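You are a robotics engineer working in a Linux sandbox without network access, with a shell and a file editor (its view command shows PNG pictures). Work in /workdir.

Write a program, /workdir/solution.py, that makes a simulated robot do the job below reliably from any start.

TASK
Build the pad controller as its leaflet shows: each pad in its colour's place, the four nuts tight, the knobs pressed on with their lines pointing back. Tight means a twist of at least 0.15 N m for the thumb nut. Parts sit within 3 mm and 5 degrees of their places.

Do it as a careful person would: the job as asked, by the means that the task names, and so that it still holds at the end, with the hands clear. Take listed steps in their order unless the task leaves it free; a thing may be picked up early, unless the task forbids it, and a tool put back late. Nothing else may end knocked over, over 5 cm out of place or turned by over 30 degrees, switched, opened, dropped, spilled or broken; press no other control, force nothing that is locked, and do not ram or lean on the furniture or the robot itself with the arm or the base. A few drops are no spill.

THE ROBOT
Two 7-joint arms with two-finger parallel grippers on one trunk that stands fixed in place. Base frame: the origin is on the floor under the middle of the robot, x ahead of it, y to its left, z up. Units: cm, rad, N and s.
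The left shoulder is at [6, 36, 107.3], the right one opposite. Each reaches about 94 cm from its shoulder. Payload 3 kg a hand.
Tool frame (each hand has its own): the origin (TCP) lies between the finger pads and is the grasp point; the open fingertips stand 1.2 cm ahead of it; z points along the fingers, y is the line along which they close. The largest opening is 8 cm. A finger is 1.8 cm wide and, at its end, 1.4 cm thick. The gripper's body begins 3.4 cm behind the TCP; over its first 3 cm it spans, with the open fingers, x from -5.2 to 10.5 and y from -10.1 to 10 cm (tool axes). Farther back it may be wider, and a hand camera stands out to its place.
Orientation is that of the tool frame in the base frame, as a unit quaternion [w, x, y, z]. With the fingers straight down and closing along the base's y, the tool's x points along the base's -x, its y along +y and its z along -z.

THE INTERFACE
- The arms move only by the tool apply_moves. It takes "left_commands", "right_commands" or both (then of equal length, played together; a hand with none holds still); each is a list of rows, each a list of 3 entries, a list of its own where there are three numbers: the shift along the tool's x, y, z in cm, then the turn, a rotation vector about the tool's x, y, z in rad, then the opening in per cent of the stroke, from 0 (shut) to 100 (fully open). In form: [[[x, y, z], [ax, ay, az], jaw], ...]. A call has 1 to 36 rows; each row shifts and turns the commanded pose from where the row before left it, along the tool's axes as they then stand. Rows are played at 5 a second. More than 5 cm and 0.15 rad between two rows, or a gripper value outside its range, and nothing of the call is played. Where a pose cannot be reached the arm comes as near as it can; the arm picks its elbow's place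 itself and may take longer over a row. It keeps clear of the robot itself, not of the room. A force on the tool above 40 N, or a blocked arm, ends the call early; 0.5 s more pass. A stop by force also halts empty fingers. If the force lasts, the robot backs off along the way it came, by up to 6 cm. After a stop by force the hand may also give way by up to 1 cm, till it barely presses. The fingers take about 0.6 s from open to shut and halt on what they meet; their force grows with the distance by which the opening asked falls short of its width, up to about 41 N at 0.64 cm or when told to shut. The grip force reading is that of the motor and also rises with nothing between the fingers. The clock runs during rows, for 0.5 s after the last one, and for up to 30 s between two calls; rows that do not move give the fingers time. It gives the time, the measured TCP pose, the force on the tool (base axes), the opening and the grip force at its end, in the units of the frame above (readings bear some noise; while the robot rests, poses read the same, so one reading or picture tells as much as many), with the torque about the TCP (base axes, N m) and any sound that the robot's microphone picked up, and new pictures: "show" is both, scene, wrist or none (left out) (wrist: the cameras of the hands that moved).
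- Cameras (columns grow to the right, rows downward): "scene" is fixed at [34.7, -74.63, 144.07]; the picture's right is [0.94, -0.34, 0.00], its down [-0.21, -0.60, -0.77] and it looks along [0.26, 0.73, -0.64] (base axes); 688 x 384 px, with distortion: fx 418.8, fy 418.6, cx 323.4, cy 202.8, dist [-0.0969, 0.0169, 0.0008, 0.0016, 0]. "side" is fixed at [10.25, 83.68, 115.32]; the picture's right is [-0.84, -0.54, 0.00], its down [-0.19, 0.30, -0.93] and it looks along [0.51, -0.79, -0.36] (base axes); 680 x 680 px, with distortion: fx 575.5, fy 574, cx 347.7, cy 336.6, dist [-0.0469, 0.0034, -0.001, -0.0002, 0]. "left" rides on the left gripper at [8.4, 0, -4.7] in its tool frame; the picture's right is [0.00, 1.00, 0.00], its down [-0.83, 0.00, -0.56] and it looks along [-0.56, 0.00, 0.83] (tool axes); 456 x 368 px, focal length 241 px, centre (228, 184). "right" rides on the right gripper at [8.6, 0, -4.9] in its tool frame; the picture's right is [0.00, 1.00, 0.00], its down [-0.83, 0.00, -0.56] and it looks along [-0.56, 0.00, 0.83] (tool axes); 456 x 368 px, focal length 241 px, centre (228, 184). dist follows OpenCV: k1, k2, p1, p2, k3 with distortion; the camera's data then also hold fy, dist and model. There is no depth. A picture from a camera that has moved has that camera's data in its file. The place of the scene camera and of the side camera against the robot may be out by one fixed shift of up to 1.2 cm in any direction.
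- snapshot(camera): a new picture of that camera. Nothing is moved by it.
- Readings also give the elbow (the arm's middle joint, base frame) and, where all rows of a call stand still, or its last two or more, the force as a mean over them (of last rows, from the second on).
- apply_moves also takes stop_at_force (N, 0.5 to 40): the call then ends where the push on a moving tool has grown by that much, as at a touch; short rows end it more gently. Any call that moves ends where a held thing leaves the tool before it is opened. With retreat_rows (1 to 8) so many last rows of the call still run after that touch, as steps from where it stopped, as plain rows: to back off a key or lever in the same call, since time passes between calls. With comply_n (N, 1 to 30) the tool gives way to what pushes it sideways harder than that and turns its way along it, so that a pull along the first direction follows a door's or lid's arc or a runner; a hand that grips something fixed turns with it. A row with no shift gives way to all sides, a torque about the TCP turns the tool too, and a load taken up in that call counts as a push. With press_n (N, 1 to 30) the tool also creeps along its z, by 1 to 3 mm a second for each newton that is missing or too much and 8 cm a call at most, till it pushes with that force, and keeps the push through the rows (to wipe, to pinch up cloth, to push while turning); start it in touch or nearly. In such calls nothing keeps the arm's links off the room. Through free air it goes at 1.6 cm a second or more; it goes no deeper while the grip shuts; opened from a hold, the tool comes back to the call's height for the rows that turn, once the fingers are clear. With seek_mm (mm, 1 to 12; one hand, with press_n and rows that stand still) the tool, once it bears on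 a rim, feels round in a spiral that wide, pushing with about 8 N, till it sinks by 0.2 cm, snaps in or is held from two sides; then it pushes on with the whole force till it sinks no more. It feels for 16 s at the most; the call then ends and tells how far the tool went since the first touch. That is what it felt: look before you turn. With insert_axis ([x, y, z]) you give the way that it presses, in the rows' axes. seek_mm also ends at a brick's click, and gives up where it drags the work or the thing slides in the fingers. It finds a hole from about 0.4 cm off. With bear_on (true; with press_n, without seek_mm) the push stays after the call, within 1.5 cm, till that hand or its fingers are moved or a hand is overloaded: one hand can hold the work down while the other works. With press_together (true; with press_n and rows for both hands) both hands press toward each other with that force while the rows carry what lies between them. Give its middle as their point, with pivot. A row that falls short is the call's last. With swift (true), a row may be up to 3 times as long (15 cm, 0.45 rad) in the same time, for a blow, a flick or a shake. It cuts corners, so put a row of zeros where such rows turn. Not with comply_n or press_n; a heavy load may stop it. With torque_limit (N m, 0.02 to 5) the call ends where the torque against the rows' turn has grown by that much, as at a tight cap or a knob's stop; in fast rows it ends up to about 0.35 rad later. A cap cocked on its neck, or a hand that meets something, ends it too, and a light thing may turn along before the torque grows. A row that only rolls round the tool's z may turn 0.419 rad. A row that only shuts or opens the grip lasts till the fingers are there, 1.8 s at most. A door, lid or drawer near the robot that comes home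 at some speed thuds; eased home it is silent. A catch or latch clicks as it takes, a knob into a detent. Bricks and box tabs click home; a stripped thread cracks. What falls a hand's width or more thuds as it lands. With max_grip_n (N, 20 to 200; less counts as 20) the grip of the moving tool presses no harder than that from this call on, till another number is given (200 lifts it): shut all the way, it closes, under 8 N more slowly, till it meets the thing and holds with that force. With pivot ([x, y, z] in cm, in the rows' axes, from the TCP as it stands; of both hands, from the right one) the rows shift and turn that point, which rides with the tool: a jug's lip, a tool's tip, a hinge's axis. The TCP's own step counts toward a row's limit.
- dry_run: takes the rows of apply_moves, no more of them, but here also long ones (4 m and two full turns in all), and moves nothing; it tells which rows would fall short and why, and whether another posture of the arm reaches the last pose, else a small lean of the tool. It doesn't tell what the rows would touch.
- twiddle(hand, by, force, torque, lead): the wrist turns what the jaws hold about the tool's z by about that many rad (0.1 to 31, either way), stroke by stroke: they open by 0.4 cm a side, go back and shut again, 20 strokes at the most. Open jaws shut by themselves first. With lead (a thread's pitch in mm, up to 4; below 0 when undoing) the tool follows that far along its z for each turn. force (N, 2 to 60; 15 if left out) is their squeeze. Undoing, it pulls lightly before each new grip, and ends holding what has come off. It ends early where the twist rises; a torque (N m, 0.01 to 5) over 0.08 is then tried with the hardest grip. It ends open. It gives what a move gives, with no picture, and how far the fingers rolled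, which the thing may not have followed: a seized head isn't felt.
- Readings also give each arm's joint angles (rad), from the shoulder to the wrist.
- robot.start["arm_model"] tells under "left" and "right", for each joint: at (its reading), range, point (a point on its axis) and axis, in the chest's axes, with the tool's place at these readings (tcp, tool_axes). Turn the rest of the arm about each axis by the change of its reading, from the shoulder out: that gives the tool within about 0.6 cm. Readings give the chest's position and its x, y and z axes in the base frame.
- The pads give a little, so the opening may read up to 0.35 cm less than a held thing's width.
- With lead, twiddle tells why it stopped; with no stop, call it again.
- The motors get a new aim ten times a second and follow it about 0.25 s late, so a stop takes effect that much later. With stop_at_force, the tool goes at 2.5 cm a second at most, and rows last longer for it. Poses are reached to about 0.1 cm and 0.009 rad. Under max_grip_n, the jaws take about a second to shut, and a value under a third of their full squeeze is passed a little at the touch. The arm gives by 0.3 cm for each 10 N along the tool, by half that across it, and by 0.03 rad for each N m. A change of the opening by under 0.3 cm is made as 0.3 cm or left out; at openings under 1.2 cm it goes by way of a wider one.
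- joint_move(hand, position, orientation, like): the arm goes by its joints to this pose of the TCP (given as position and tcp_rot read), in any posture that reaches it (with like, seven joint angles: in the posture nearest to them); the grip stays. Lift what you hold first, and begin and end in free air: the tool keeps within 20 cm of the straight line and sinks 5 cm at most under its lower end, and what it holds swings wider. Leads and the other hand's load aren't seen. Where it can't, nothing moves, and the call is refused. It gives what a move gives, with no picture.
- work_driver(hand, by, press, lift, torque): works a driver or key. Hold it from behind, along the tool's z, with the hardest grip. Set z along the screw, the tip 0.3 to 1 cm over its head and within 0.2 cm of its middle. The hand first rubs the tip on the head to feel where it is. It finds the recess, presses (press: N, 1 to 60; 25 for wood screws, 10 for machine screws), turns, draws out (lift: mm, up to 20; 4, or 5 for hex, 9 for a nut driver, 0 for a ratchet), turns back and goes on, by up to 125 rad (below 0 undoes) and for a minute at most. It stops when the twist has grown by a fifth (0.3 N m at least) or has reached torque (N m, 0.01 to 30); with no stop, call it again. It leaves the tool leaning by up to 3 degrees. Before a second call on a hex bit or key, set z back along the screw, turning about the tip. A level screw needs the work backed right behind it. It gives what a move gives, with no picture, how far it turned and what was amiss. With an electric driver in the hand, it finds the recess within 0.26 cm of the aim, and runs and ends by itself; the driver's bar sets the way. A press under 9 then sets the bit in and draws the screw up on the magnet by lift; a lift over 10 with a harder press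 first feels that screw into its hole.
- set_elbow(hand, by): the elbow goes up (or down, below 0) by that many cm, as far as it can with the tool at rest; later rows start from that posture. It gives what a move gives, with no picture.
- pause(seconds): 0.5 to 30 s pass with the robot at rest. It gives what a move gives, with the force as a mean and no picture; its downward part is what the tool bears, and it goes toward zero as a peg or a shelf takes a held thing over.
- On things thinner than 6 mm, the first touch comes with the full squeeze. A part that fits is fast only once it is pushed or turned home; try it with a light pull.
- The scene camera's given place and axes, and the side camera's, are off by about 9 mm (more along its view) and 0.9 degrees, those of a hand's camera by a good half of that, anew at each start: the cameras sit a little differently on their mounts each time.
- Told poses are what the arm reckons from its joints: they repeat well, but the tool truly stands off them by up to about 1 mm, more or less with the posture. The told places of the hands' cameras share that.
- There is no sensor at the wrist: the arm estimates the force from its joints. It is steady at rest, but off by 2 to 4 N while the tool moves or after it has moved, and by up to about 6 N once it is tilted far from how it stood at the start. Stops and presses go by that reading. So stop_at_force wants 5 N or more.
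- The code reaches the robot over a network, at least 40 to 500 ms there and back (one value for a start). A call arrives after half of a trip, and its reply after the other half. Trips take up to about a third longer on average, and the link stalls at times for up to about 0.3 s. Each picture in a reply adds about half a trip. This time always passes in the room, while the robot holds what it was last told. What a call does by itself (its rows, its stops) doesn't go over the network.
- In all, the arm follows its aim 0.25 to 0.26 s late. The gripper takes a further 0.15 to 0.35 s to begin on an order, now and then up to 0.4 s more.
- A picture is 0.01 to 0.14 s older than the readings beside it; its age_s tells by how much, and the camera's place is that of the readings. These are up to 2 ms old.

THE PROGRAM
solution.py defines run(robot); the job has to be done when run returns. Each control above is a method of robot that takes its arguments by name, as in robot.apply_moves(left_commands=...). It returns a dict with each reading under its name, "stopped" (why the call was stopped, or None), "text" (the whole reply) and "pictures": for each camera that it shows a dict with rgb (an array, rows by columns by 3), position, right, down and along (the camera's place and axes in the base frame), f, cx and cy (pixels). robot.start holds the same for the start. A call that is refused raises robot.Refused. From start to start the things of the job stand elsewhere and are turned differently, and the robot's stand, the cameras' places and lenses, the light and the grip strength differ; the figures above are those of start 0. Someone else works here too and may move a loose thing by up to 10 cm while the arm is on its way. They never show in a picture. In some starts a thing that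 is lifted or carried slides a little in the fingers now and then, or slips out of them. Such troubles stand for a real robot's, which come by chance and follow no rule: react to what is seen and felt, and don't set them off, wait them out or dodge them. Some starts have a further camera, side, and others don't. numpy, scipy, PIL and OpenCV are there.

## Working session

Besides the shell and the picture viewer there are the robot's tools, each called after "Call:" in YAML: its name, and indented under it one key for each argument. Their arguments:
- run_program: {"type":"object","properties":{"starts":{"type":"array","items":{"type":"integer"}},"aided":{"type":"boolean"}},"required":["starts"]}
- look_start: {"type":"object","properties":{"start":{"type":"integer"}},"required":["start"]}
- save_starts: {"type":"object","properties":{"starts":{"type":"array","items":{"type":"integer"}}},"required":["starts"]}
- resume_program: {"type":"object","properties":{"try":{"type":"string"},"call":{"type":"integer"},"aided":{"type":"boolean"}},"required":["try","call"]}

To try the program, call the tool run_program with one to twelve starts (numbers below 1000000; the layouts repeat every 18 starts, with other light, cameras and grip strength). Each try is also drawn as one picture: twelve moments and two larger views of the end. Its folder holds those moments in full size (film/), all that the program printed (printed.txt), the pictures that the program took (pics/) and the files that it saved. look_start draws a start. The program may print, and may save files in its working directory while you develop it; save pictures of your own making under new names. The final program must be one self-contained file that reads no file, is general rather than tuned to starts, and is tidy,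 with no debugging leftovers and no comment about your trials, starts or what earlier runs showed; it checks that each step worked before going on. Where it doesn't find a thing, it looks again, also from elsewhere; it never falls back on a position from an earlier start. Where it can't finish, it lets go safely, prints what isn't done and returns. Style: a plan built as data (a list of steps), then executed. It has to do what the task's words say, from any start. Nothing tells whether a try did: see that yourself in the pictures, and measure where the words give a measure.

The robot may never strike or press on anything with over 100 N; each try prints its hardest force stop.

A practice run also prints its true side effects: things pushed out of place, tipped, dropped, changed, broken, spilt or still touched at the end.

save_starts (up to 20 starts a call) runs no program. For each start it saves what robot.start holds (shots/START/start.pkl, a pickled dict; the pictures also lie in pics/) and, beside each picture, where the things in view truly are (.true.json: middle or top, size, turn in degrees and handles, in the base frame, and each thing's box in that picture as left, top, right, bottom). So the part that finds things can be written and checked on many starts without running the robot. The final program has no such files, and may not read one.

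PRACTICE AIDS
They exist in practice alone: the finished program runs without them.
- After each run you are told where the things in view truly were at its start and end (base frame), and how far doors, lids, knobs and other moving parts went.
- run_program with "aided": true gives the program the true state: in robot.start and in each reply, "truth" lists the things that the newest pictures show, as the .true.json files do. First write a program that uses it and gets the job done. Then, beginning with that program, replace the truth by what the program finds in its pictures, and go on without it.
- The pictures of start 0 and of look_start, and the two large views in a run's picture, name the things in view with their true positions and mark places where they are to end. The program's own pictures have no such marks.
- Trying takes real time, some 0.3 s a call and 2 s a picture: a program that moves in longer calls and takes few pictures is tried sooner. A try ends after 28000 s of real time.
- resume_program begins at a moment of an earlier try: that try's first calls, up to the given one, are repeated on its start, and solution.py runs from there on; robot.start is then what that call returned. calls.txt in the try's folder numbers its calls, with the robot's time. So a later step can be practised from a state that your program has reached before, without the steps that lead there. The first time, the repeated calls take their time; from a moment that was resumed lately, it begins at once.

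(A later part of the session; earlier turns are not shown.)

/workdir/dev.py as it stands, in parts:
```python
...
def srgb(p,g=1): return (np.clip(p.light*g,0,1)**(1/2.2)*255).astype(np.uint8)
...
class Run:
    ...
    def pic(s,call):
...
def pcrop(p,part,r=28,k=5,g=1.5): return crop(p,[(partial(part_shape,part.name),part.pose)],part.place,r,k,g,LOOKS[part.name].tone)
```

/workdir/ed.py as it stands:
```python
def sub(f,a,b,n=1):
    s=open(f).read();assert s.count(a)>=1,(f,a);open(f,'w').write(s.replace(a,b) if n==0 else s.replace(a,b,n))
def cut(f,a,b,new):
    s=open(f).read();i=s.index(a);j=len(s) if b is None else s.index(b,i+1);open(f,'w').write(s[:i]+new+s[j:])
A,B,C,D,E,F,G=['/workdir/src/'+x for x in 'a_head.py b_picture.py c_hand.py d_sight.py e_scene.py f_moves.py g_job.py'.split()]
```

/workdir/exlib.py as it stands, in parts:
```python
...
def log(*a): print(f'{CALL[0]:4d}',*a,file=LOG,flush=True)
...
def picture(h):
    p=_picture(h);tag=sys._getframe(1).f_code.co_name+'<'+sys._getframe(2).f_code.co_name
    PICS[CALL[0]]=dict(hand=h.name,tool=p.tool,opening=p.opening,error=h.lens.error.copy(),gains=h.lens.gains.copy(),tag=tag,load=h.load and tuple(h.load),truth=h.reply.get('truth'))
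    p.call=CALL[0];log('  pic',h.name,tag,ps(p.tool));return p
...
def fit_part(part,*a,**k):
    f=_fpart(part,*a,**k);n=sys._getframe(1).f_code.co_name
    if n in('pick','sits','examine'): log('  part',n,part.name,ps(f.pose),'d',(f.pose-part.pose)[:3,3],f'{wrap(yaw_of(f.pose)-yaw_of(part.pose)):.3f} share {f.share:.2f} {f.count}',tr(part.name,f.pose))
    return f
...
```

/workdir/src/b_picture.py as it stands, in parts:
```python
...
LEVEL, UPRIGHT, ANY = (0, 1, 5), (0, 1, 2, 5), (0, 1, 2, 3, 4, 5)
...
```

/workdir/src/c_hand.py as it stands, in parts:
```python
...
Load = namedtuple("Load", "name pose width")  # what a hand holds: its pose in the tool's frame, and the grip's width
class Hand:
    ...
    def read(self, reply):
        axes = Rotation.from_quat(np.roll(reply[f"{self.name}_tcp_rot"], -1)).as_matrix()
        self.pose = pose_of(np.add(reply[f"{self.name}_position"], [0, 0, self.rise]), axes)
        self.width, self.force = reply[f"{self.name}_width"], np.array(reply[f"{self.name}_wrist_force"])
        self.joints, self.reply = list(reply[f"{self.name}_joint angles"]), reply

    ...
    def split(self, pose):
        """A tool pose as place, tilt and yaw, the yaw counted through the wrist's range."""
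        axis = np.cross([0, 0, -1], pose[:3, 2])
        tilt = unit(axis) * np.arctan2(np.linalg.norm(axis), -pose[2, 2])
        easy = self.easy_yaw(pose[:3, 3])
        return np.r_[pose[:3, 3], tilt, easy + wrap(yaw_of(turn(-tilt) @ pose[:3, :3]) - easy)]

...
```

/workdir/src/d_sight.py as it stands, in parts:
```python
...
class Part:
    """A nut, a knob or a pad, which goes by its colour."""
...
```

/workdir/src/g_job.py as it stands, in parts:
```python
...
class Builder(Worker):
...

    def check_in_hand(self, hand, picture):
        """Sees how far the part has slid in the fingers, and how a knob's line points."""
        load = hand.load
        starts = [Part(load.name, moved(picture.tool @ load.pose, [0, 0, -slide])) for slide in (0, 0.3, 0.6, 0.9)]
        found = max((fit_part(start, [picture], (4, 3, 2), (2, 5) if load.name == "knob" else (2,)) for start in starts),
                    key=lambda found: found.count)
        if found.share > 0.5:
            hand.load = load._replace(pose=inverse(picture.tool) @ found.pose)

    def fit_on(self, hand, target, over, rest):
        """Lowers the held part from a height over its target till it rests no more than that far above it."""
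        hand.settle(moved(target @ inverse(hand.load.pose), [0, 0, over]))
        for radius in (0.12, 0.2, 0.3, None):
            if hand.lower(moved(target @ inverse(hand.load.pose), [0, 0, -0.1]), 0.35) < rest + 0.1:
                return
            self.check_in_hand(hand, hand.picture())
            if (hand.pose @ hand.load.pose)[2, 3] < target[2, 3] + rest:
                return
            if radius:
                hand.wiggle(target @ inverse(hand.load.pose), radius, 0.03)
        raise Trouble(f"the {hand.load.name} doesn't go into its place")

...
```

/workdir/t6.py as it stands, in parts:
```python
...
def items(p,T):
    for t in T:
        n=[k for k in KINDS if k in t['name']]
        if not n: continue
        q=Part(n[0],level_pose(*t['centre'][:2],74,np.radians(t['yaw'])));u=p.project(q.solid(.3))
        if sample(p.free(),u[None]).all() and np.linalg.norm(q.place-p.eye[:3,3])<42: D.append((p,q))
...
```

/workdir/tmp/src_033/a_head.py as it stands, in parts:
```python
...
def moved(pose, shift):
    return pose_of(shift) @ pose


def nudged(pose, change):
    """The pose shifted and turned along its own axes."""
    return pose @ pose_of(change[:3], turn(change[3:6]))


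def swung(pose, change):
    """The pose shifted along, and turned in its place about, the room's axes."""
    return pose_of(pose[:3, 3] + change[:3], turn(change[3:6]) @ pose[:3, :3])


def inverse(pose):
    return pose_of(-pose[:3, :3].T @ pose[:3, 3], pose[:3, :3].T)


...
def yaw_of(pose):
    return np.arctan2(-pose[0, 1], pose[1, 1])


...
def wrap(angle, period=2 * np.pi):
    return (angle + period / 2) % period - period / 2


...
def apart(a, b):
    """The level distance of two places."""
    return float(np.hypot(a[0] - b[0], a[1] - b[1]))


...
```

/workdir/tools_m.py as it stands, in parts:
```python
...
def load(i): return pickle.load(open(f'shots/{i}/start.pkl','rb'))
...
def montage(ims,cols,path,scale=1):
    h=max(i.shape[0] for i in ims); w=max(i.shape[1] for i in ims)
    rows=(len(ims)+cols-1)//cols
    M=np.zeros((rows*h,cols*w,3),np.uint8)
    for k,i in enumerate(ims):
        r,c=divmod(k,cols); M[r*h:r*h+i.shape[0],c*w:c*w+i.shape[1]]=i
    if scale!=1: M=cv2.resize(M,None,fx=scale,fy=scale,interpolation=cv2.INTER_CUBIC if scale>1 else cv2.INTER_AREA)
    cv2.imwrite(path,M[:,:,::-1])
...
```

```bash
cd /workdir; cat dev.py; sed -n '/^def sample/,/^def fit(/p' src/b_picture.py; sed -n '/^def plate_shape/,$p' src/b_picture.py; ls runs/035_start75
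```

```text
import glob,pickle,json,sys,os
for _f in sorted(glob.glob('/workdir/src/[a-y]_*.py')): exec(compile(open(_f).read(),_f,'exec'))
from tools_m import montage,pk
np.set_printoptions(suppress=True,precision=3,linewidth=200)
def lens_axes(data): return Rotation.from_matrix(np.stack([data['right'],data['down'],data['along']],axis=1)).as_matrix()
def mkpic(d,lens,opening=8,mount=(8.55,0,-4.8)):
    C=lens_axes(d);R=C@LENS_AXES.T
    return Picture(d,lens,d['position']-R@np.array(mount),opening)
def srgb(p,g=1): return (np.clip(p.light*g,0,1)**(1/2.2)*255).astype(np.uint8)
def overlay(p,items,k=2,g=1,held=(),gamma=np.asarray):
    I=cv2.resize(srgb(p,g),None,fx=k,fy=k,interpolation=cv2.INTER_CUBIC)
    fr=p.free(held)
    cs,_=cv2.findContours(cv2.resize(fr,None,fx=k,fy=k,interpolation=cv2.INTER_NEAREST),cv2.RETR_LIST,cv2.CHAIN_APPROX_NONE);cv2.drawContours(I,cs,-1,(0,255,0),1)
    for shape,pose in items:
        if callable(shape): shape=shape(pose,p)
        f=search_edges(shape,pose,p,gamma(cv2.GaussianBlur(p.light,(0,0),.5)),fr,1.5);uv=edge_pixels(shape,pose,p,p.eye)[0]
        for u,q,s,gd in zip(uv,f.pixels,f.seen,f.good):
            if s: cv2.circle(I,tuple((u*k-.5).round().astype(int).tolist()),1,(255,0,255) if gd and np.linalg.norm(u-q)<.9 else (0,255,255),-1)
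    return I
def crop(p,items,P,r=40,k=5,g=1,gamma=np.asarray,held=()):
    I=overlay(p,items,k,g,held,gamma);u=(p.project(np.array(P))*k).astype(int);I=cv2.copyMakeBorder(I,r*k,r*k,r*k,r*k,0)
    u=np.clip(u,0,np.array(p.raw.shape[1::-1])*k)
    return I[u[1]:u[1]+2*r*k,u[0]:u[0]+2*r*k]
def ps(T): return f'[{T[0,3]:.3f} {T[1,3]:.3f} {T[2,3]:.3f} yaw {yaw_of(T):.4f} tilt {T[0,2]:.4f} {T[1,2]:.4f}]'
def dims(make,x0,pose,pics,freedoms=LEVEL,spans=(3,2,2,1.5,1.5),gamma=np.asarray):
    from scipy.optimize import least_squares
    names=list(x0);x=np.array([x0[n] for n in names],float);n=len(names)
    poses=pose if isinstance(pose,list) else [pose]
    for span in spans:
        sh=make(**dict(zip(names,x)))
        F=[[search_edges(sh,T,p,gamma(cv2.GaussianBlur(p.light,(0,0),.5)),p.free(),span) for p in pics] for T in poses]
        def st(v):
            out=[]
            for i,T in enumerate(poses):
                c=np.zeros(6);c[list(freedoms)]=v[n+i*len(freedoms):n+(i+1)*len(freedoms)];out.append(nudged(T,c))
            return out
        def res(v):
            s=make(**dict(zip(names,v[:n])))
            return np.concatenate([((edge_pixels(s,T,p,p.eye)[0]-f.pixels)*f.normals).sum(1)[f.good] for T,ff in zip(st(v),F) for p,f in zip(pics,ff)]+[(v[:n]-x)*.3,v[n:]*.3])
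        s=least_squares(res,np.r_[x,np.zeros(len(freedoms)*len(poses))],loss='cauchy',f_scale=.3,max_nfev=20)
        x=s.x[:n];poses=st(s.x)
    print(len(s.fun),np.median(abs(s.fun)).round(3),{a:round(float(b),3) for a,b in zip(names,x)})
    for T in poses[:4]: print('   ',ps(T))
    return make(**dict(zip(names,x))),poses
def lp(run,tag,lens=None):
    d=pickle.load(open(glob.glob(f'/workdir/runs/{run:03d}_*/{tag}.pk')[0],'rb'))
    T=d['told'];lens=lens or Lens(d['error'].copy(),np.ones(3))
    return Picture(dict(f=d['f'],cx=d['mid'][0],cy=d['mid'][1],position=T[:3,3],right=T[:3,0],down=T[:3,1],along=T[:3,2],rgb=d['raw']),lens,d['tool'][:3,3],d['opening'])
def sh(run,tags,cols=3,scale=1.4,g=1.5,path='/workdir/tmp/m1.png'):
    montage([srgb(lp(run,t),g)[::-1,::-1] for t in tags.split()],cols,path,scale)
def lq(path,lens=None):
    d=pickle.load(open(path,'rb'));T=d['told'];lens=lens or Lens(d['error'].copy(),np.ones(3))
    return Picture(dict(f=d['f'],cx=d['mid'][0],cy=d['mid'][1],position=T[:3,3],right=T[:3,0],down=T[:3,1],along=T[:3,2],rgb=d['raw']),lens,d['tool'][:3,3],d['opening'])
def data(s):
    d=glob.glob(f'/workdir/runs/0[12][90]_start{s}')[0];P={}
    for h in 'lr':
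        lens=Lens(np.zeros(6),np.ones(3))
        for k in 'sc':
            for i in range(4): P[f'{h}{k}{i}']=lq(f'{d}/{h}{k}{i}.pk',lens)
    return P,pickle.load(open(f'{d}/truth.pk','rb'))
def ortho(p,z,x=(30,105),y=(-72,60),s=6):
    X,Y=np.meshgrid(np.arange(x[1],x[0],-1/s),np.arange(y[1],y[0],-1/s),indexing='ij')
    W=np.stack([X,Y,0*X+z],-1);uv=p.project(W);d=W-p.eye[:3,3]
    return sample(p.light,uv),sample(p.free(),uv)*(-d[...,2]/np.linalg.norm(d,axis=-1))
def mosaic(pics,z=74,**k):
    O=[ortho(p,z,**k) for p in pics];I=np.stack([o[0] for o in O]);b=np.argmax([o[1] for o in O],0)
    return (np.clip(np.take_along_axis(I,b[None,...,None],0)[0]*1.5,0,1)**(1/2.2)*255).astype(np.uint8)
COL=np.array([(255,0,0),(255,255,0),(0,0,255),(160,0,255),(0,160,0),(255,160,0),(110,80,50),(0,160,160),(255,90,0),(255,255,255),(0,0,0)],np.uint8)
def cal(s):
    P,T=data(s);o=pickle.load(open('/workdir/tmp/res.pk','rb'))[s]
    for h in 'lr': P[h+'s0'].lens.error,P[h+'s0'].lens.gains=o[h]
    return P,T,o
from PIL import Image
class Run:
    def __init__(s,name):
        s.dir=sorted(glob.glob(f'/workdir/runs/{name}*'),key=len)[0];d=pickle.load(open(s.dir+'/debug.pk','rb'));s.pics,s.snap=d['pics'],d['snap']
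    def pic(s,call):
        m=s.pics[call];fs=sorted(glob.glob(s.dir+'/pics/*_left.png')+glob.glob(s.dir+'/pics/*_right.png'),key=lambda f:int(os.path.basename(f).split('_')[0]))
        k=len(fs)-len(s.pics)+sorted(s.pics).index(call);told=m['tool']@MOUNT
        def off(i):
            d=json.load(open(fs[i][:-4]+'.json'));return np.linalg.norm(np.array(d['position'])[:2]-told[:2,3])+30*np.linalg.norm(np.array(d['along'])-told[:3,2])>0.7
        f=fs[next(i for i in range(k,-1,-1) if not off(i))][:-4]
        d=json.load(open(f+'.json'));d['rgb']=np.array(Image.open(f+'.png').convert('RGB'))
        p=Picture(d,Lens(m['error'].copy(),m['gains'].copy()),m['tool'][:3,3],m['opening']);p.meta=m;p.call=call
        assert abs(p.tool-m['tool']).max()<2e-3,(p.tool,m['tool'])
        return p
    def scene(s,call):
        k=max(c for c in s.snap if c<=call);d=s.snap[k][1];sc=Scene();un=lambda a:np.unpackbits(a)[:sc.bare.size].reshape(sc.bare.shape)>0
        sc.poses=dict(d['poses']);sc.laid=list(d['laid']);sc.mounted={k:Part(*v) for k,v in d['mounted'].items()};sc.loose=[Part(*v) for v in d['loose']];sc.front=d['front'];sc.bare=un(d['bare']);sc.low=un(d['low']) if 'low' in d else d['ceiling']<=7
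        return sc
    def show(s,calls,cols=3,scale=1.2,g=1.5,path='/workdir/tmp/m1.png'):
        montage([srgb(s.pic(c),g)[::-1,::-1] for c in calls],cols,path,scale)

def pcrop(p,part,r=28,k=5,g=1.5): return crop(p,[(partial(part_shape,part.name),part.pose)],part.place,r,k,g,LOOKS[part.name].tone)
def sample(image, pixels):
    """The image at the given pixels (rows x columns x 2); 0 outside it."""
    pixels = np.clip(pixels - 0.5, -9, 9999).astype(np.float32)
    return cv2.remap(image, pixels[..., 0], pixels[..., 1], cv2.INTER_LINEAR)


# An edge sample is a row: its point, its direction, the radius of a rod whose flank it is (else 0), the normal of a
# wall that must face away from the camera (else 0), and the mix of red, green and blue that is higher on its left.
BRIGHT = np.array([1, 1, 1]) / 3
GREEN = np.array([-1.0, 1.0, 0.0])
BLUE = np.array([0.0, 0.0, 1.0])
WARM = np.array([1.0, 0.0, -1.0])


def samples(points, along, mix, radius=0.0, wall=0.0):
    rows = np.zeros((len(points), 13))
    rows[:, :3], rows[:, 3:6], rows[:, 6], rows[:, 7:10], rows[:, 10:] = points, along, radius, wall, mix
    return rows


def line(start, end, count, mix, wall=0, radius=0.0):
    """A straight edge; wall is 1 where a wall falls away on its right and -1 where one does on its left."""
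    start, end = np.array(start, float), np.array(end, float)
    along = unit(end - start)
    points = start + np.linspace(0.6, count - 0.6, count)[:, None] / count * (end - start)
    return samples(points, along, mix, radius, wall * np.cross(along, [0, 0, 1]))


def square(middle, half, z, count, mix, wall=0):
    ends = [(middle[0] + a * half[0], middle[1] + b * half[1], z) for a, b in ((-1, -1), (1, -1), (1, 1), (-1, 1))]
    return np.vstack([line(ends[k], ends[(k + 1) % 4], count, mix, wall) for k in range(4)])


def circle(middle, radius, z, count, mix, wall=0):
    angles = around(count)
    out = np.stack([np.cos(angles), np.sin(angles), np.zeros(count)], axis=1)
    return samples([*middle, z] + radius * out, np.cross([0, 0, 1], out), mix, 0.0, wall * out)


def rod(middle, radius, low, high, count, mix):
    ends = (*middle, low), (*middle, high)
    return np.vstack([line(*ends, count, mix, radius=radius), line(*ends[::-1], count, mix, radius=radius)])


def outline(pieces, mix, pose, picture):
    """The edge that convex pieces at this pose have against their background in the picture."""
    shadows = [np.float32(picture.project(carry(pose, piece))) for piece in pieces]
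    rows = []
    for piece, shadow in zip(pieces, shadows):
        ring = piece[cv2.convexHull(shadow, clockwise=True, returnPoints=False)[:, 0]]
        steps = np.roll(ring, -1, axis=0) - ring
        ends = np.cumsum(np.linalg.norm(steps, axis=1))
        ways = np.arange(0.1, ends[-1], 0.22)
        sides = np.searchsorted(ends, ways)
        along = unit(steps[sides])
        points = (ring + steps)[sides] - (ends[sides] - ways)[:, None] * along
        others = [cv2.convexHull(other) for other in shadows if other is not shadow]
        shown = [all(cv2.pointPolygonTest(other, tuple(pixel), False) < 0 for other in others)
                 for pixel in picture.project(carry(pose, points))]
        rows.append(samples(points, along, mix)[shown])
    return np.vstack(rows)


def edge_pixels(shape, pose, picture, eye):
    points, along = carry(pose, shape[:, :3]), shape[:, 3:6] @ pose[:3, :3].T
    points = points + shape[:, 6:7] * unit(np.cross(along, eye[:3, 3] - points))
    return picture.project(points, eye), points, along


Found = namedtuple("Found", "pixels normals seen good")


def search_edges(shape, pose, picture, light, free, span):
    """Looks across each edge sample, span pixels either way, for the nearest strong step."""
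    eye = picture.eye
    pixels, points, along = edge_pixels(shape, pose, picture, eye)
    tangents = unit(picture.project(points + 0.01 * along) - pixels)
    normals = np.stack([tangents[:, 1], -tangents[:, 0]], axis=1)
    steps = np.arange(-span - 1, span + 1.01, 0.25)
    spots = pixels[:, None] + steps[:, None] * normals[:, None]
    profile = sum(sample(light, spots + side * tangents[:, None]) for side in (-0.8, 0, 0.8))
    level = profile.mean(axis=(1, 2)) + 0.01
    profile = np.einsum("nsc,nc->ns", profile, shape[:, 10:])
    rise, steps = profile[:, 4:] - profile[:, :-4], steps[2:-2]
    rise, steps = (rise[:, :-2] + rise[:, 1:-1] + rise[:, 2:]) / 3, steps[1:-1]
    peaks = (rise[:, 1:-1] >= rise[:, :-2]) & (rise[:, 1:-1] > rise[:, 2:])
    best = 1 + np.argmax(peaks * rise[:, 1:-1] * np.exp(-0.4 * (steps[1:-1] / span) ** 2), axis=1)
    rows = np.arange(len(shape))
    before, top, after = (rise[rows, best + k] for k in (-1, 0, 1))
    offset = steps[best] + 0.125 * (before - after) / np.minimum(before - 2 * top + after, -1e-9)
    facing = np.einsum("nc,nc->n", shape[:, 7:10] @ pose[:3, :3].T, eye[:3, 3] - points)
    seen = (sample(free, pixels[:, None])[:, 0] > 0) & (facing <= 0)
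    good = seen & peaks[rows, best - 1] & (top > 0.06 * level)
    return Found(pixels + np.clip(offset, -span, span)[:, None] * normals, normals, seen, good)


def hues(light):
    """A picture without its shading."""
    return light / (light.mean(axis=-1, keepdims=True) + 0.002)


def softened(light):
    """A picture in which dark things have edges as clear as bright ones."""
    return light ** 0.45


def dimmed(light):
    """A picture in which glints count for little."""
    return light ** 0.2


Fit = namedtuple("Fit", "pose share count")  # share: of the edge samples in view, those that lie on an edge
LEVEL, UPRIGHT, ANY = (0, 1, 5), (0, 1, 2, 5), (0, 1, 2, 3, 4, 5)


def fit(shape, pose, pictures, freedoms=LEVEL, spans=(6, 3, 2, 1.5), hidden=(), calibrate=False, tone=np.asarray):
def plate_shape():
    edges = [square((0, 0), SHEET, 0, 36, BRIGHT, 1)]
    edges += [square(pocket, (1.575, 1.575), 0, 6, -BLUE, -1) for pocket in POCKETS]
    edges += [circle(shaft, 0.4, 0, 12, -BRIGHT, -1) for shaft in SHAFTS]
    return np.vstack(edges + [circle(stud, 0.275, 0, 8, -BRIGHT, -1) for stud in STUDS])


def slab_shape():
    rims = [(a, b, z, wall) for a, b in (((-10, -6), (10, -6)), ((12.6, -5), (12.6, 5)))
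            for z, wall in ((0, 1), (-0.6 if a[1] == b[1] else 1.05, -1))]
    return np.vstack([line((k * a[0], k * a[1], z), (k * b[0], k * b[1], z), 14, -WARM, wall)
                      for a, b, z, wall in rims for k in (-1, 1)])


def stud_shape(low, high):
    return np.vstack([rod(stud, 0.28, low, high, 6, BLUE) for stud in STUDS])


SHAPES = {"base": slab_shape(), "board": board_shape(), "plate": plate_shape()}

Looks = namedtuple("Looks", "tone mix top foot")  # of a small part; top and foot: the edges on those faces
LOOKS = {
    "nut": Looks(softened, (0, 2, -2.4), [circle((0, 0), 0.255, 1.48, 12, -BRIGHT), circle((0, 0), 0.985, 1.48, 24, BRIGHT, -1)],
                 [circle((0, 0), 0.255, 0, 12, BRIGHT), circle((0, 0), 0.985, 0.4, 24, -BRIGHT, -1)]),
    "knob": Looks(softened, -BRIGHT, [line((0.095, 0.2, 1.84), (0.095, 0.95, 1.84), 6, BRIGHT),
                                      line((-0.095, 0.95, 1.84), (-0.095, 0.2, 1.84), 6, BRIGHT)], []),
    "red": Looks(softened, (2, -2.8, 0), [], []), "yellow": Looks(softened, (-0.8, 2, -1.25), [], []),
    "blue": Looks(dimmed, (-1.8, 0, 2), [], []), "purple": Looks(dimmed, (0, -1.9, 2), [], []),
}


def part_shape(name, pose, picture):
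    looks, rise = LOOKS[name], unit(carry(inverse(pose), picture.eye[:3, 3]) - [0, 0, 1])[2]
    marks = looks.top if rise > 0.3 else looks.foot if rise < -0.3 else []
    return np.vstack([outline(BODIES[name], looks.mix, pose, picture), *marks])


calls.txt
debug.pk
film
film.png
log.txt
pics
printed.txt
solution.py
```

```bash
cd /workdir; cat > t12.py <<'EOF'
from dev import *
import re
rows=[]
for d in sorted(glob.glob('runs/03[2-5]_start*')):
    R=Run(d[5:]);L=open(d+'/log.txt').read().split('\n');last=None
    truths=[(c,m['truth']) for c,m in sorted(R.pics.items()) if m['truth']]
    for c,m in sorted(R.pics.items()):
        if m['tag'].startswith('bring_over') and m['load'] and m['load'][0]=='knob':
            T=m['tool']@m['load'][1]
            tr=[t for t in (m['truth'] or []) if 'knob' in t['name'] and 'centre' in t and apart(t['centre'],T[:3,3])<1]
            l=next(l for l in L if l.startswith(f'{c:4d}   inhand'))
            corr=float(re.findall(r'\[([^\]]*)\]',l)[-1].split()[2])
            if tr:
                pre=np.degrees(wrap(yaw_of(T)-np.radians(tr[0]['yaw'])));post=pre-np.degrees(corr)
                rows.append((d[5:],c,m['hand'],m['load'][2],pre,post,tr[0]['yaw']));print(d[5:],c,m['hand'][0],f"w {m['load'][2]:.2f} before {pre:+.1f} after {post:+.1f}",'unseen' in l or '')
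pickle.dump(rows,open('tmp/knobs.pk','wb'))
a=np.array([r[4:6] for r in rows]);print(a.std(0),abs(a).max(0))
EOF
python t12.py
```

```text
032_start36 808 l w 1.86 before -0.4 after +0.6 
032_start36 848 l w 1.86 before +0.1 after +1.5 
032_start38 869 l w 1.86 before +1.2 after +3.1 
032_start38 906 r w 1.86 before -0.6 after +2.1 
032_start39 787 l w 1.84 before +0.3 after +2.0 
032_start39 826 l w 1.84 before -0.3 after +2.1 
032_start40 760 l w 1.85 before -0.3 after -1.3 
032_start40 817 l w 1.85 before +0.1 after -1.5 
032_start41 826 l w 1.85 before +0.2 after +2.2 
032_start41 863 l w 1.85 before -0.3 after +2.0 
032_start44 790 r w 1.87 before -0.4 after -0.1 
032_start44 902 r w 1.86 before -0.2 after -0.4 
032_start46 797 l w 1.87 before -0.2 after -0.9 
032_start46 871 l w 1.87 before +0.8 after -1.1 
032_start47 820 r w 1.85 before +0.1 after +1.3 
032_start47 879 r w 1.85 before +0.4 after +2.2 
032_start48 757 l w 1.86 before +0.5 after -0.4 
032_start48 793 l w 1.86 before -0.3 after -0.3 
032_start51 935 l w 1.86 before +0.6 after +0.7 
032_start51 1056 r w 1.86 before -0.2 after +0.1 
032_start53 809 r w 1.85 before +0.4 after +1.4 
032_start53 866 r w 1.85 before +0.4 after +1.3 
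033_start55 1070 r w 1.86 before +0.0 after -1.9 
033_start55 1227 r w 1.86 before -1.2 after -1.2 
033_start57 1071 l w 1.84 before -0.4 after +0.9 
033_start57 1186 l w 1.84 before +0.7 after +1.4 
033_start59 2087 l w 1.87 before -0.3 after -0.6 
033_start59 2119 l w 1.87 before +0.1 after +0.1 
033_start70 927 l w 1.88 before +0.3 after +1.4 
033_start70 973 l w 1.88 before +0.1 after +1.5 
035_start64 1125 l w 1.85 before +0.9 after +0.3 
035_start64 1206 l w 1.85 before +2.5 after +0.3 
035_start66 1131 l w 1.85 before -0.2 after +0.7 
035_start72 1166 l w 1.86 before -0.7 after +1.0 
035_start72 1196 l w 1.86 before +0.5 after +2.4 
035_start73 1078 r w 1.85 before +0.0 after -0.2 
035_start73 1127 r w 1.85 before -0.6 after -0.2 
035_start74 1115 l w 1.86 before +1.1 after +4.2 
035_start74 1149 r w 1.86 before -0.8 after -1.3 
035_start75 1347 l w 1.85 before -0.2 after -5.0 
035_start75 1385 l w 1.85 before -0.3 after -5.0 
035_start76 1023 l w 1.85 before +1.0 after +5.7 
035_start76 1071 l w 1.85 before +1.2 after +5.0 
035_start77 1232 l w 1.85 before +0.8 after +1.0 
035_start77 1386 l w 1.85 before +0.6 after +1.3 
[0.652 2.021] [2.522 5.747]
```

```bash
cd /workdir; cat > t13.py <<'EOF'
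from dev import *
rows=pickle.load(open('tmp/knobs.pk','rb'));out=[];ims=[]
for name,c,h,w,pre,post,yaw in rows:
    R=Run(name);p=R.pic(c);T=p.tool@p.meta['load'][1];res=[pre,post]
    for fr in (UPRIGHT,):
        f=max((fit_part(Part('knob',moved(T,[0,0,-s])),[p],(4,3,2),fr) for s in (0,0.3)),key=lambda f:f.count)
        res+=[np.degrees(wrap(yaw_of(f.pose)-np.radians(yaw))),f.share,*(inverse(p.tool)@f.pose-p.meta['load'][1])[:3,3]]
    out.append(res)
    if abs(post)>3 or len(ims)<2: ims.append(pcrop(p,Part('knob',f.pose),45,4));print(name,np.array(res))
out=np.array(out);print(out.std(0),abs(out).max(0),np.percentile(out[:,3],[0,10,50]))
montage(ims,4,'tmp/m1.png',1)
EOF
python t13.py
```

```text
032_start36 [-0.411  0.621 -0.237  0.92   0.064  0.01  -0.06 ]
032_start36 [0.114 1.546 0.552 0.885 0.019 0.01  0.091]
032_start38 [ 1.189  3.079  0.936  0.92   0.016  0.022 -0.006]
035_start74 [ 1.052  4.203  1.163  1.    -0.064  0.03   0.04 ]
035_start75 [-0.176 -4.989 -0.917  0.96   0.05  -0.047 -0.071]
035_start75 [-0.293 -5.049 -0.834  0.88   0.082 -0.048 -0.116]
035_start76 [ 0.992  5.747  0.888  0.96   0.017  0.057 -0.04 ]
035_start76 [ 1.152  5.048  0.361  0.88   0.069  0.058 -0.053]
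[0.652 2.021 0.709 0.08  0.135 0.02  0.123] [2.522 5.747 1.821 1.    0.659 0.058 0.52 ] [0.5  0.88 0.92]
```

View /workdir/tmp/m1.png

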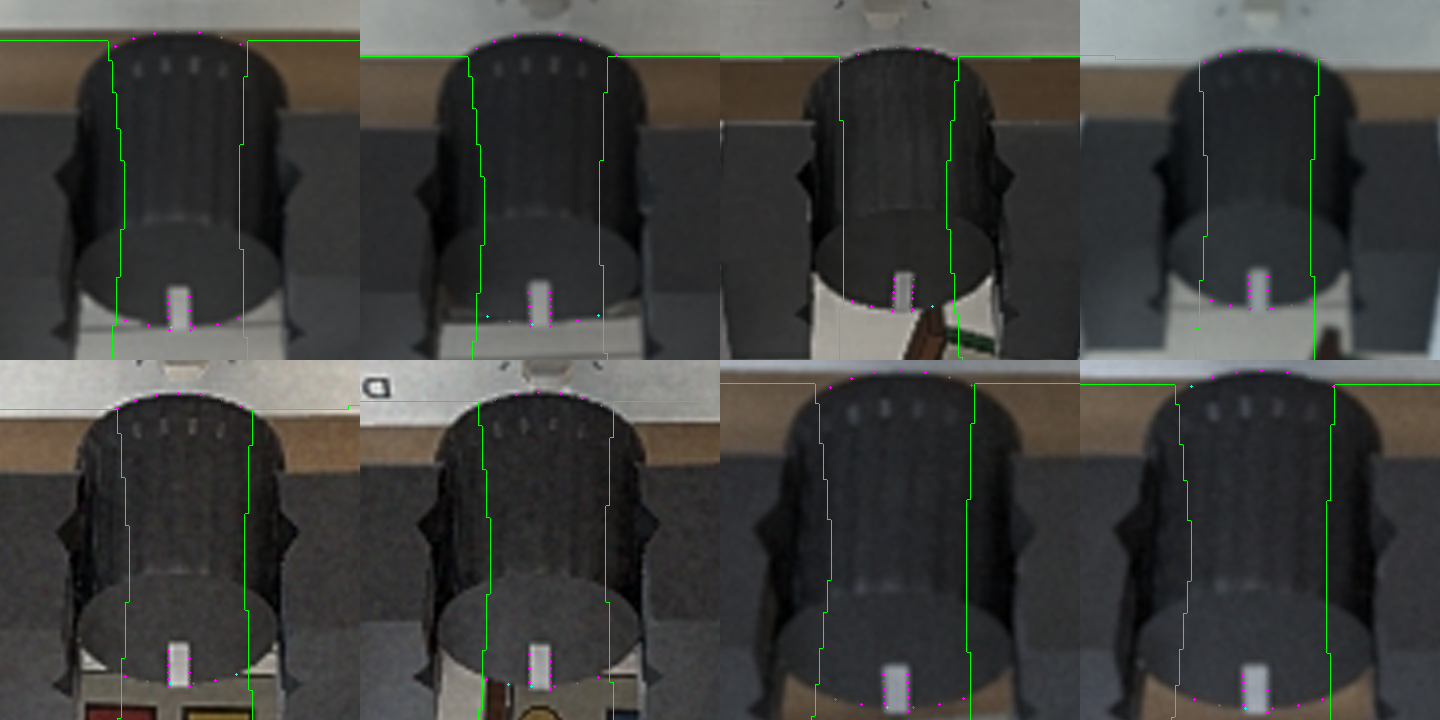

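```bash
cd /workdir; cat > p4.py <<'EOF'
from ed import *
cut(G,"    def check_in_hand(","    def fit_on(",'''    def check_in_hand(self, hand, picture):
        """Sees how far the part has slid in the fingers, and how a knob's line points."""
        name, pose = hand.load.name, picture.tool @ hand.load.pose
        found = max((fit_part(Part(name, moved(pose, [0, 0, -slide])), [picture], (4, 3, 2), (2, 5) if name == "knob" else (2,))
                     for slide in (0, 0.3, 0.6, 0.9)), key=lambda found: found.count)
        if found.share > 0.5:
            line = fit_part(Part(name, found.pose), [picture], (3, 2)).pose if name == "knob" else pose
            pose = swung(pose, np.r_[0, 0, (found.pose - pose)[2, 3], 0, 0, yaw_of(line) - yaw_of(pose)])
            hand.load = hand.load._replace(pose=inverse(picture.tool) @ pose)

''')
EOF
python p4.py; cat > t13.py <<'EOF'
from dev import *
from types import SimpleNamespace as NS
rows=pickle.load(open('tmp/knobs.pk','rb'));out=[]
for name,c,h,w,pre,post,yaw in rows:
    R=Run(name);p=R.pic(c);res=[]
    for off in (0,0.2):
        hand=NS(load=Load('knob',nudged(p.meta['load'][1],[0,0,0,0,0,off]),1.85));Builder.check_in_hand(None,hand,p)
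        res+=[np.degrees(wrap(yaw_of(p.tool@hand.load.pose)-np.radians(yaw)))]
    out.append(res)
out=np.array(out);print(out.std(0),abs(out).max(0),np.sort(abs(out[:,0]))[-5:])
EOF
python t13.py
for s in 61 69; do awk '/DROP plate/{f=1} f' runs/035_start$s/log.txt | grep -vE "pic |fit locate" | cut -c1-170 | head -24; echo; done
python - <<'EOF'
from dev import *
ims=[]
for s in (61,69):
    R=Run(f'035_start{s}');cs=[c for c,m in R.pics.items() if 'locate_sheet' in m['tag'] or 'pick_sheet' in m['tag']][-3:]
    ims+=[srgb(R.pic(c),1.3)[::-1,::-1] for c in cs]
montage(ims,3,'tmp/m1.png',1.1)
EOF
```

```text
[0.7   0.706] [1.593 1.673] [1.237 1.242 1.351 1.439 1.593]
 507 DROP plate 6 9
 509     mv r set_jaw [72.18 -8.02 80.25] e [-0.08  0.02  0.02] [ 0.001 -0.002 -0.004] F [-0.1  0.6 -0.8] w 0.0 g 27.4 q -0.3 1.2 1.0 1.4 -1.0 1.1 -1.6
 509 !! the plate has slipped out of the fingers
 509 == recover
 510     mv r unload [72.27 -8.02 81.97] e [ 0.01  0.02 -0.03] [ 0.001 -0.002 -0.004] F [ 0.1  0.9 -1.1] w 0.0 g 27.3 q -0.3 1.2 1.0 1.4 -1.0 1.1 -1.6
 510 > locate_sheet right plate
 511     mv r travel [71.61 -7.63 98.08] e [-0.01 -0.06  0.04] [ 0.002 -0.004 -0.002] F [-1.4  1.8 -0.9] w 7.99 g 0.1 q -0.3 0.8 1.0 1.6 -1.1 1.2 -1.4
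 513     mv r travel [70.75 -9.65 96.98] e [-0.02  0.03 -0.02] [-0.002  0.001 -0.001] F [-1.4  0.2 -0.6] w 7.99 g 0.0 q -0.1 0.9 0.8 1.1 -0.4 1.6 0.6
 515     mv r travel [ 73.73 -11.02  97.01] e [ 0.   -0.05  0.01] [0.004 0.001 0.003] F [ 0.   0.9 -0.1] w 7.99 g 0.1 q -0.3 0.9 1.0 1.5 -1.1 1.2 -1.4
 517     mv r travel [70.89 -5.6  96.6 ] e [0.01 0.05 0.  ] [-0.001 -0.004 -0.004] F [-0.1  0.9  0.4] w 7.99 g 0.0 q 0.1 0.9 0.8 1.3 -1.1 1.6 -1.0
 518 > pick_sheet right plate
 519     mv r travel [ 73.   -10.32  81.45] e [-0.03 -0.02 -0.1 ] [ 0.003 -0.001 -0.006] F [-0.6  0.2 -0.2] w 2.21 g 0.1 q -0.3 1.2 1.0 1.4 -0.9 1.1 -1.6
 520   fit pick_sheet 404 [72.740 -9.841 77.288 y-2.343 t0.068 -0.115] d [ 0.005 -0.03  -0.004] -0.001 share 0.99 146
 521     mv r settle [ 72.86 -10.01  79.07] e [-0.    0.04 -0.  ] [-0.001 -0.     0.006] F [-1.3  0.   0.1] w 2.21 g 0.2 q -0.3 1.2 1.0 1.4 -0.9 1.1 -1.6
 522     mv r settle [ 72.92 -10.1   79.11] e [ 0.06 -0.05  0.04] [ 0.001 -0.001 -0.003] F [-1.3 -0.1  0.2] w 2.21 g 0.0 q -0.3 1.2 1.0 1.4 -0.9 1.1 -1.6
 523     mv r lower [ 72.84 -10.02  78.88] e [-0.01 -0.01  0.14] [ 0.    -0.    -0.001] F [-1.7 -0.5  2.8] w 2.18 g 0.0 q -0.3 1.2 1.0 1.4 -0.9 1.1 -1.6
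 524     mv r lower [ 72.85 -10.01  78.85] e [ 0.02 -0.03  0.46] [ 0.004 -0.006 -0.002] F [-4.5 -3.   9.6] w 2.14 g 0.1 q -0.3 1.2 1.0 1.4 -0.9 1.1 -1.6
 525     mv r ease_off [72.84 -9.95 78.91] e [0.01 0.03 0.06] [ 0.002 -0.001 -0.003] F [-0.1 -0.6  1.6] w 2.21 g 0.1 q -0.3 1.2 1.0 1.4 -0.9 1.1 -1.6
 526     mv r set_jaw [72.83 -9.95 78.91] e [0.   0.03 0.06] [ 0.002 -0.001 -0.003] F [-0.7  0.2  0.2] w 0.0 g 26.8 q -0.3 1.2 1.0 1.4 -0.9 1.1 -1.6
 527     mv r set_jaw [72.83 -9.95 78.92] e [0.   0.03 0.07] [ 0.002 -0.001 -0.003] F [-0.9  0.   0.3] w 2.21 g 0.1 q -0.3 1.2 1.0 1.4 -0.9 1.1 -1.6
 528     mv r release [ 72.89 -10.07  79.61] e [ 0.01 -0.   -0.03] [-0.002  0.001 -0.003] F [-0.9 -0.1  0.6] w 2.21 g 0.0 q -0.3 1.2 1.0 1.4 -0.9 1.1 -1.6
 529     mv r release [ 73.04 -10.42  82.82] e [-0.06  0.02  0.01] [-0.002  0.001 -0.003] F [-0.4 -0.9  0.1] w 2.21 g 0.1 q -0.4 1.2 1.0 1.4 -0.9 1.1 -1.6
 529 !! in recover the fingers didn't close on the plate
 529 == recover

 490 DROP plate 5 8
 492     mv r set_jaw [ 69.94 -23.63  80.27] e [ 0.02 -0.02  0.06] [0.003 0.006 0.003] F [ 0.2 -0.8 -0.1] w 0.0 g 30.3 q -0.1 0.7 0.3 1.8 -0.3 0.7 1.1
 492 !! the plate has slipped out of the fingers
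 492 == recover
 493     mv r unload [ 69.95 -23.68  82.02] e [ 0.03 -0.07  0.02] [0.003 0.006 0.001] F [ 0.  -1.7  0.6] w 0.0 g 30.2 q -0.1 0.7 0.3 1.8 -0.3 0.7 1.1
 493 > locate_sheet right plate
 494     mv r travel [ 70.51 -24.12  98.12] e [0.05 0.01 0.03] [-0.001 -0.001  0.007] F [-1.3  0.6 -0.5] w 7.96 g 0.2 q -0.2 0.6 0.4 1.5 0.1 1.4 0.9
 496     mv r travel [ 69.92 -26.8   97.08] e [ 0.08 -0.03  0.07] [ 0.003  0.004 -0.   ] F [-0.5 -1.5 -0.5] w 7.96 g 0.1 q -0.3 0.6 0.5 1.5 -0.1 1.4 0.5
 498     mv r travel [ 72.35 -28.7   96.94] e [-0.05  0.03 -0.07] [ 0.001 -0.    -0.004] F [-0.8 -2.   0.3] w 7.96 g 0.1 q -0.4 0.5 0.7 1.8 -0.8 1.0 -1.5
 500     mv r travel [ 72.63 -23.03  96.58] e [-0.   -0.04 -0.02] [-0.001 -0.001  0.002] F [ 1.  -0.6  0.9] w 7.96 g 0.2 q 0.0 0.8 0.5 1.2 -0.8 1.6 -0.7
 501 > pick_sheet right plate
 502     mv r travel [ 72.39 -27.46  80.91] e [-0.01  0.02 -0.01] [ 0.002  0.003 -0.005] F [-1.6 -1.  -0.1] w 2.27 g 0.1 q -0.5 1.0 0.8 1.5 -0.6 1.1 -1.9
 503   fit pick_sheet 404 [71.569 -27.007 76.751 y-2.458 t0.198 -0.113] d [ 0.018 -0.013  0.025] -0.001 share 0.97 137
 504     mv r settle [ 71.93 -27.19  78.51] e [0.01 0.02 0.  ] [ 0.003  0.    -0.004] F [-1.2 -0.5 -1.1] w 2.27 g 0.1 q -0.5 1.0 0.7 1.5 -0.6 1.1 -1.9
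 505     mv r settle [ 71.93 -27.19  78.52] e [0.01 0.02 0.01] [0.002 0.    0.003] F [-0.8 -0.4 -1.1] w 2.27 g 0.1 q -0.5 1.0 0.7 1.5 -0.6 1.1 -1.9
 506     mv r lower [ 71.91 -27.22  78.19] e [ 0.06 -0.06  0.02] [0.001 0.    0.001] F [ 0.1 -1.  -1.7] w 2.27 g 0.0 q -0.5 1.0 0.7 1.5 -0.6 1.1 -1.9
 507     mv r lower [ 71.83 -27.17  77.83] e [ 0.06 -0.06  0.01] [0.001 0.    0.001] F [-1.  -0.9 -0.9] w 2.27 g 0.1 q -0.5 1.0 0.7 1.5 -0.6 1.1 -1.9
 508     mv r lower [ 71.83 -27.15  77.83] e [ 0.1  -0.07  0.3 ] [-0.003 -0.003  0.002] F [-1.5 -1.1  5. ] w 2.25 g 0.1 q -0.5 1.0 0.7 1.5 -0.6 1.0 -1.9
 509     mv r ease_off [ 71.76 -27.13  77.87] e [ 0.03 -0.05  0.04] [-0.004  0.     0.002] F [-0.2 -1.2 -0.3] w 2.27 g 0.1 q -0.5 1.0 0.7 1.5 -0.6 1.1 -1.9
 510     mv r set_jaw [ 71.75 -27.13  77.86] e [ 0.02 -0.05  0.03] [-0.005  0.001  0.002] F [-0.8  0.1 -1.5] w 0.0 g 30.4 q -0.5 1.0 0.7 1.5 -0.6 1.1 -1.9
 511     mv r set_jaw [ 71.75 -27.14  77.89] e [ 0.02 -0.06  0.06] [-0.005  0.001  0.002] F [-0.3 -2.3 -0.5] w 2.18 g 0.1 q -0.5 1.0 0.7 1.5 -0.6 1.1 -1.9
 512     mv r release [ 71.96 -27.22  78.61] e [ 0.07 -0.05  0.  ] [-0.005  0.001  0.002] F [-1.3 -1.4 -0.8] w 2.2 g 0.2 q -0.5 1.0 0.7 1.5 -0.6 1.1 -1.9
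 513     mv r release [ 72.59 -27.61  81.75] e [ 0.06 -0.07  0.03] [-0.005  0.001  0.002] F [ 0.  -0.4 -0.3] w 2.2 g 0.0 q -0.5 1.0 0.8 1.5 -0.6 1.1 -1.9
 513 !! in recover the fingers didn't close on the plate
```

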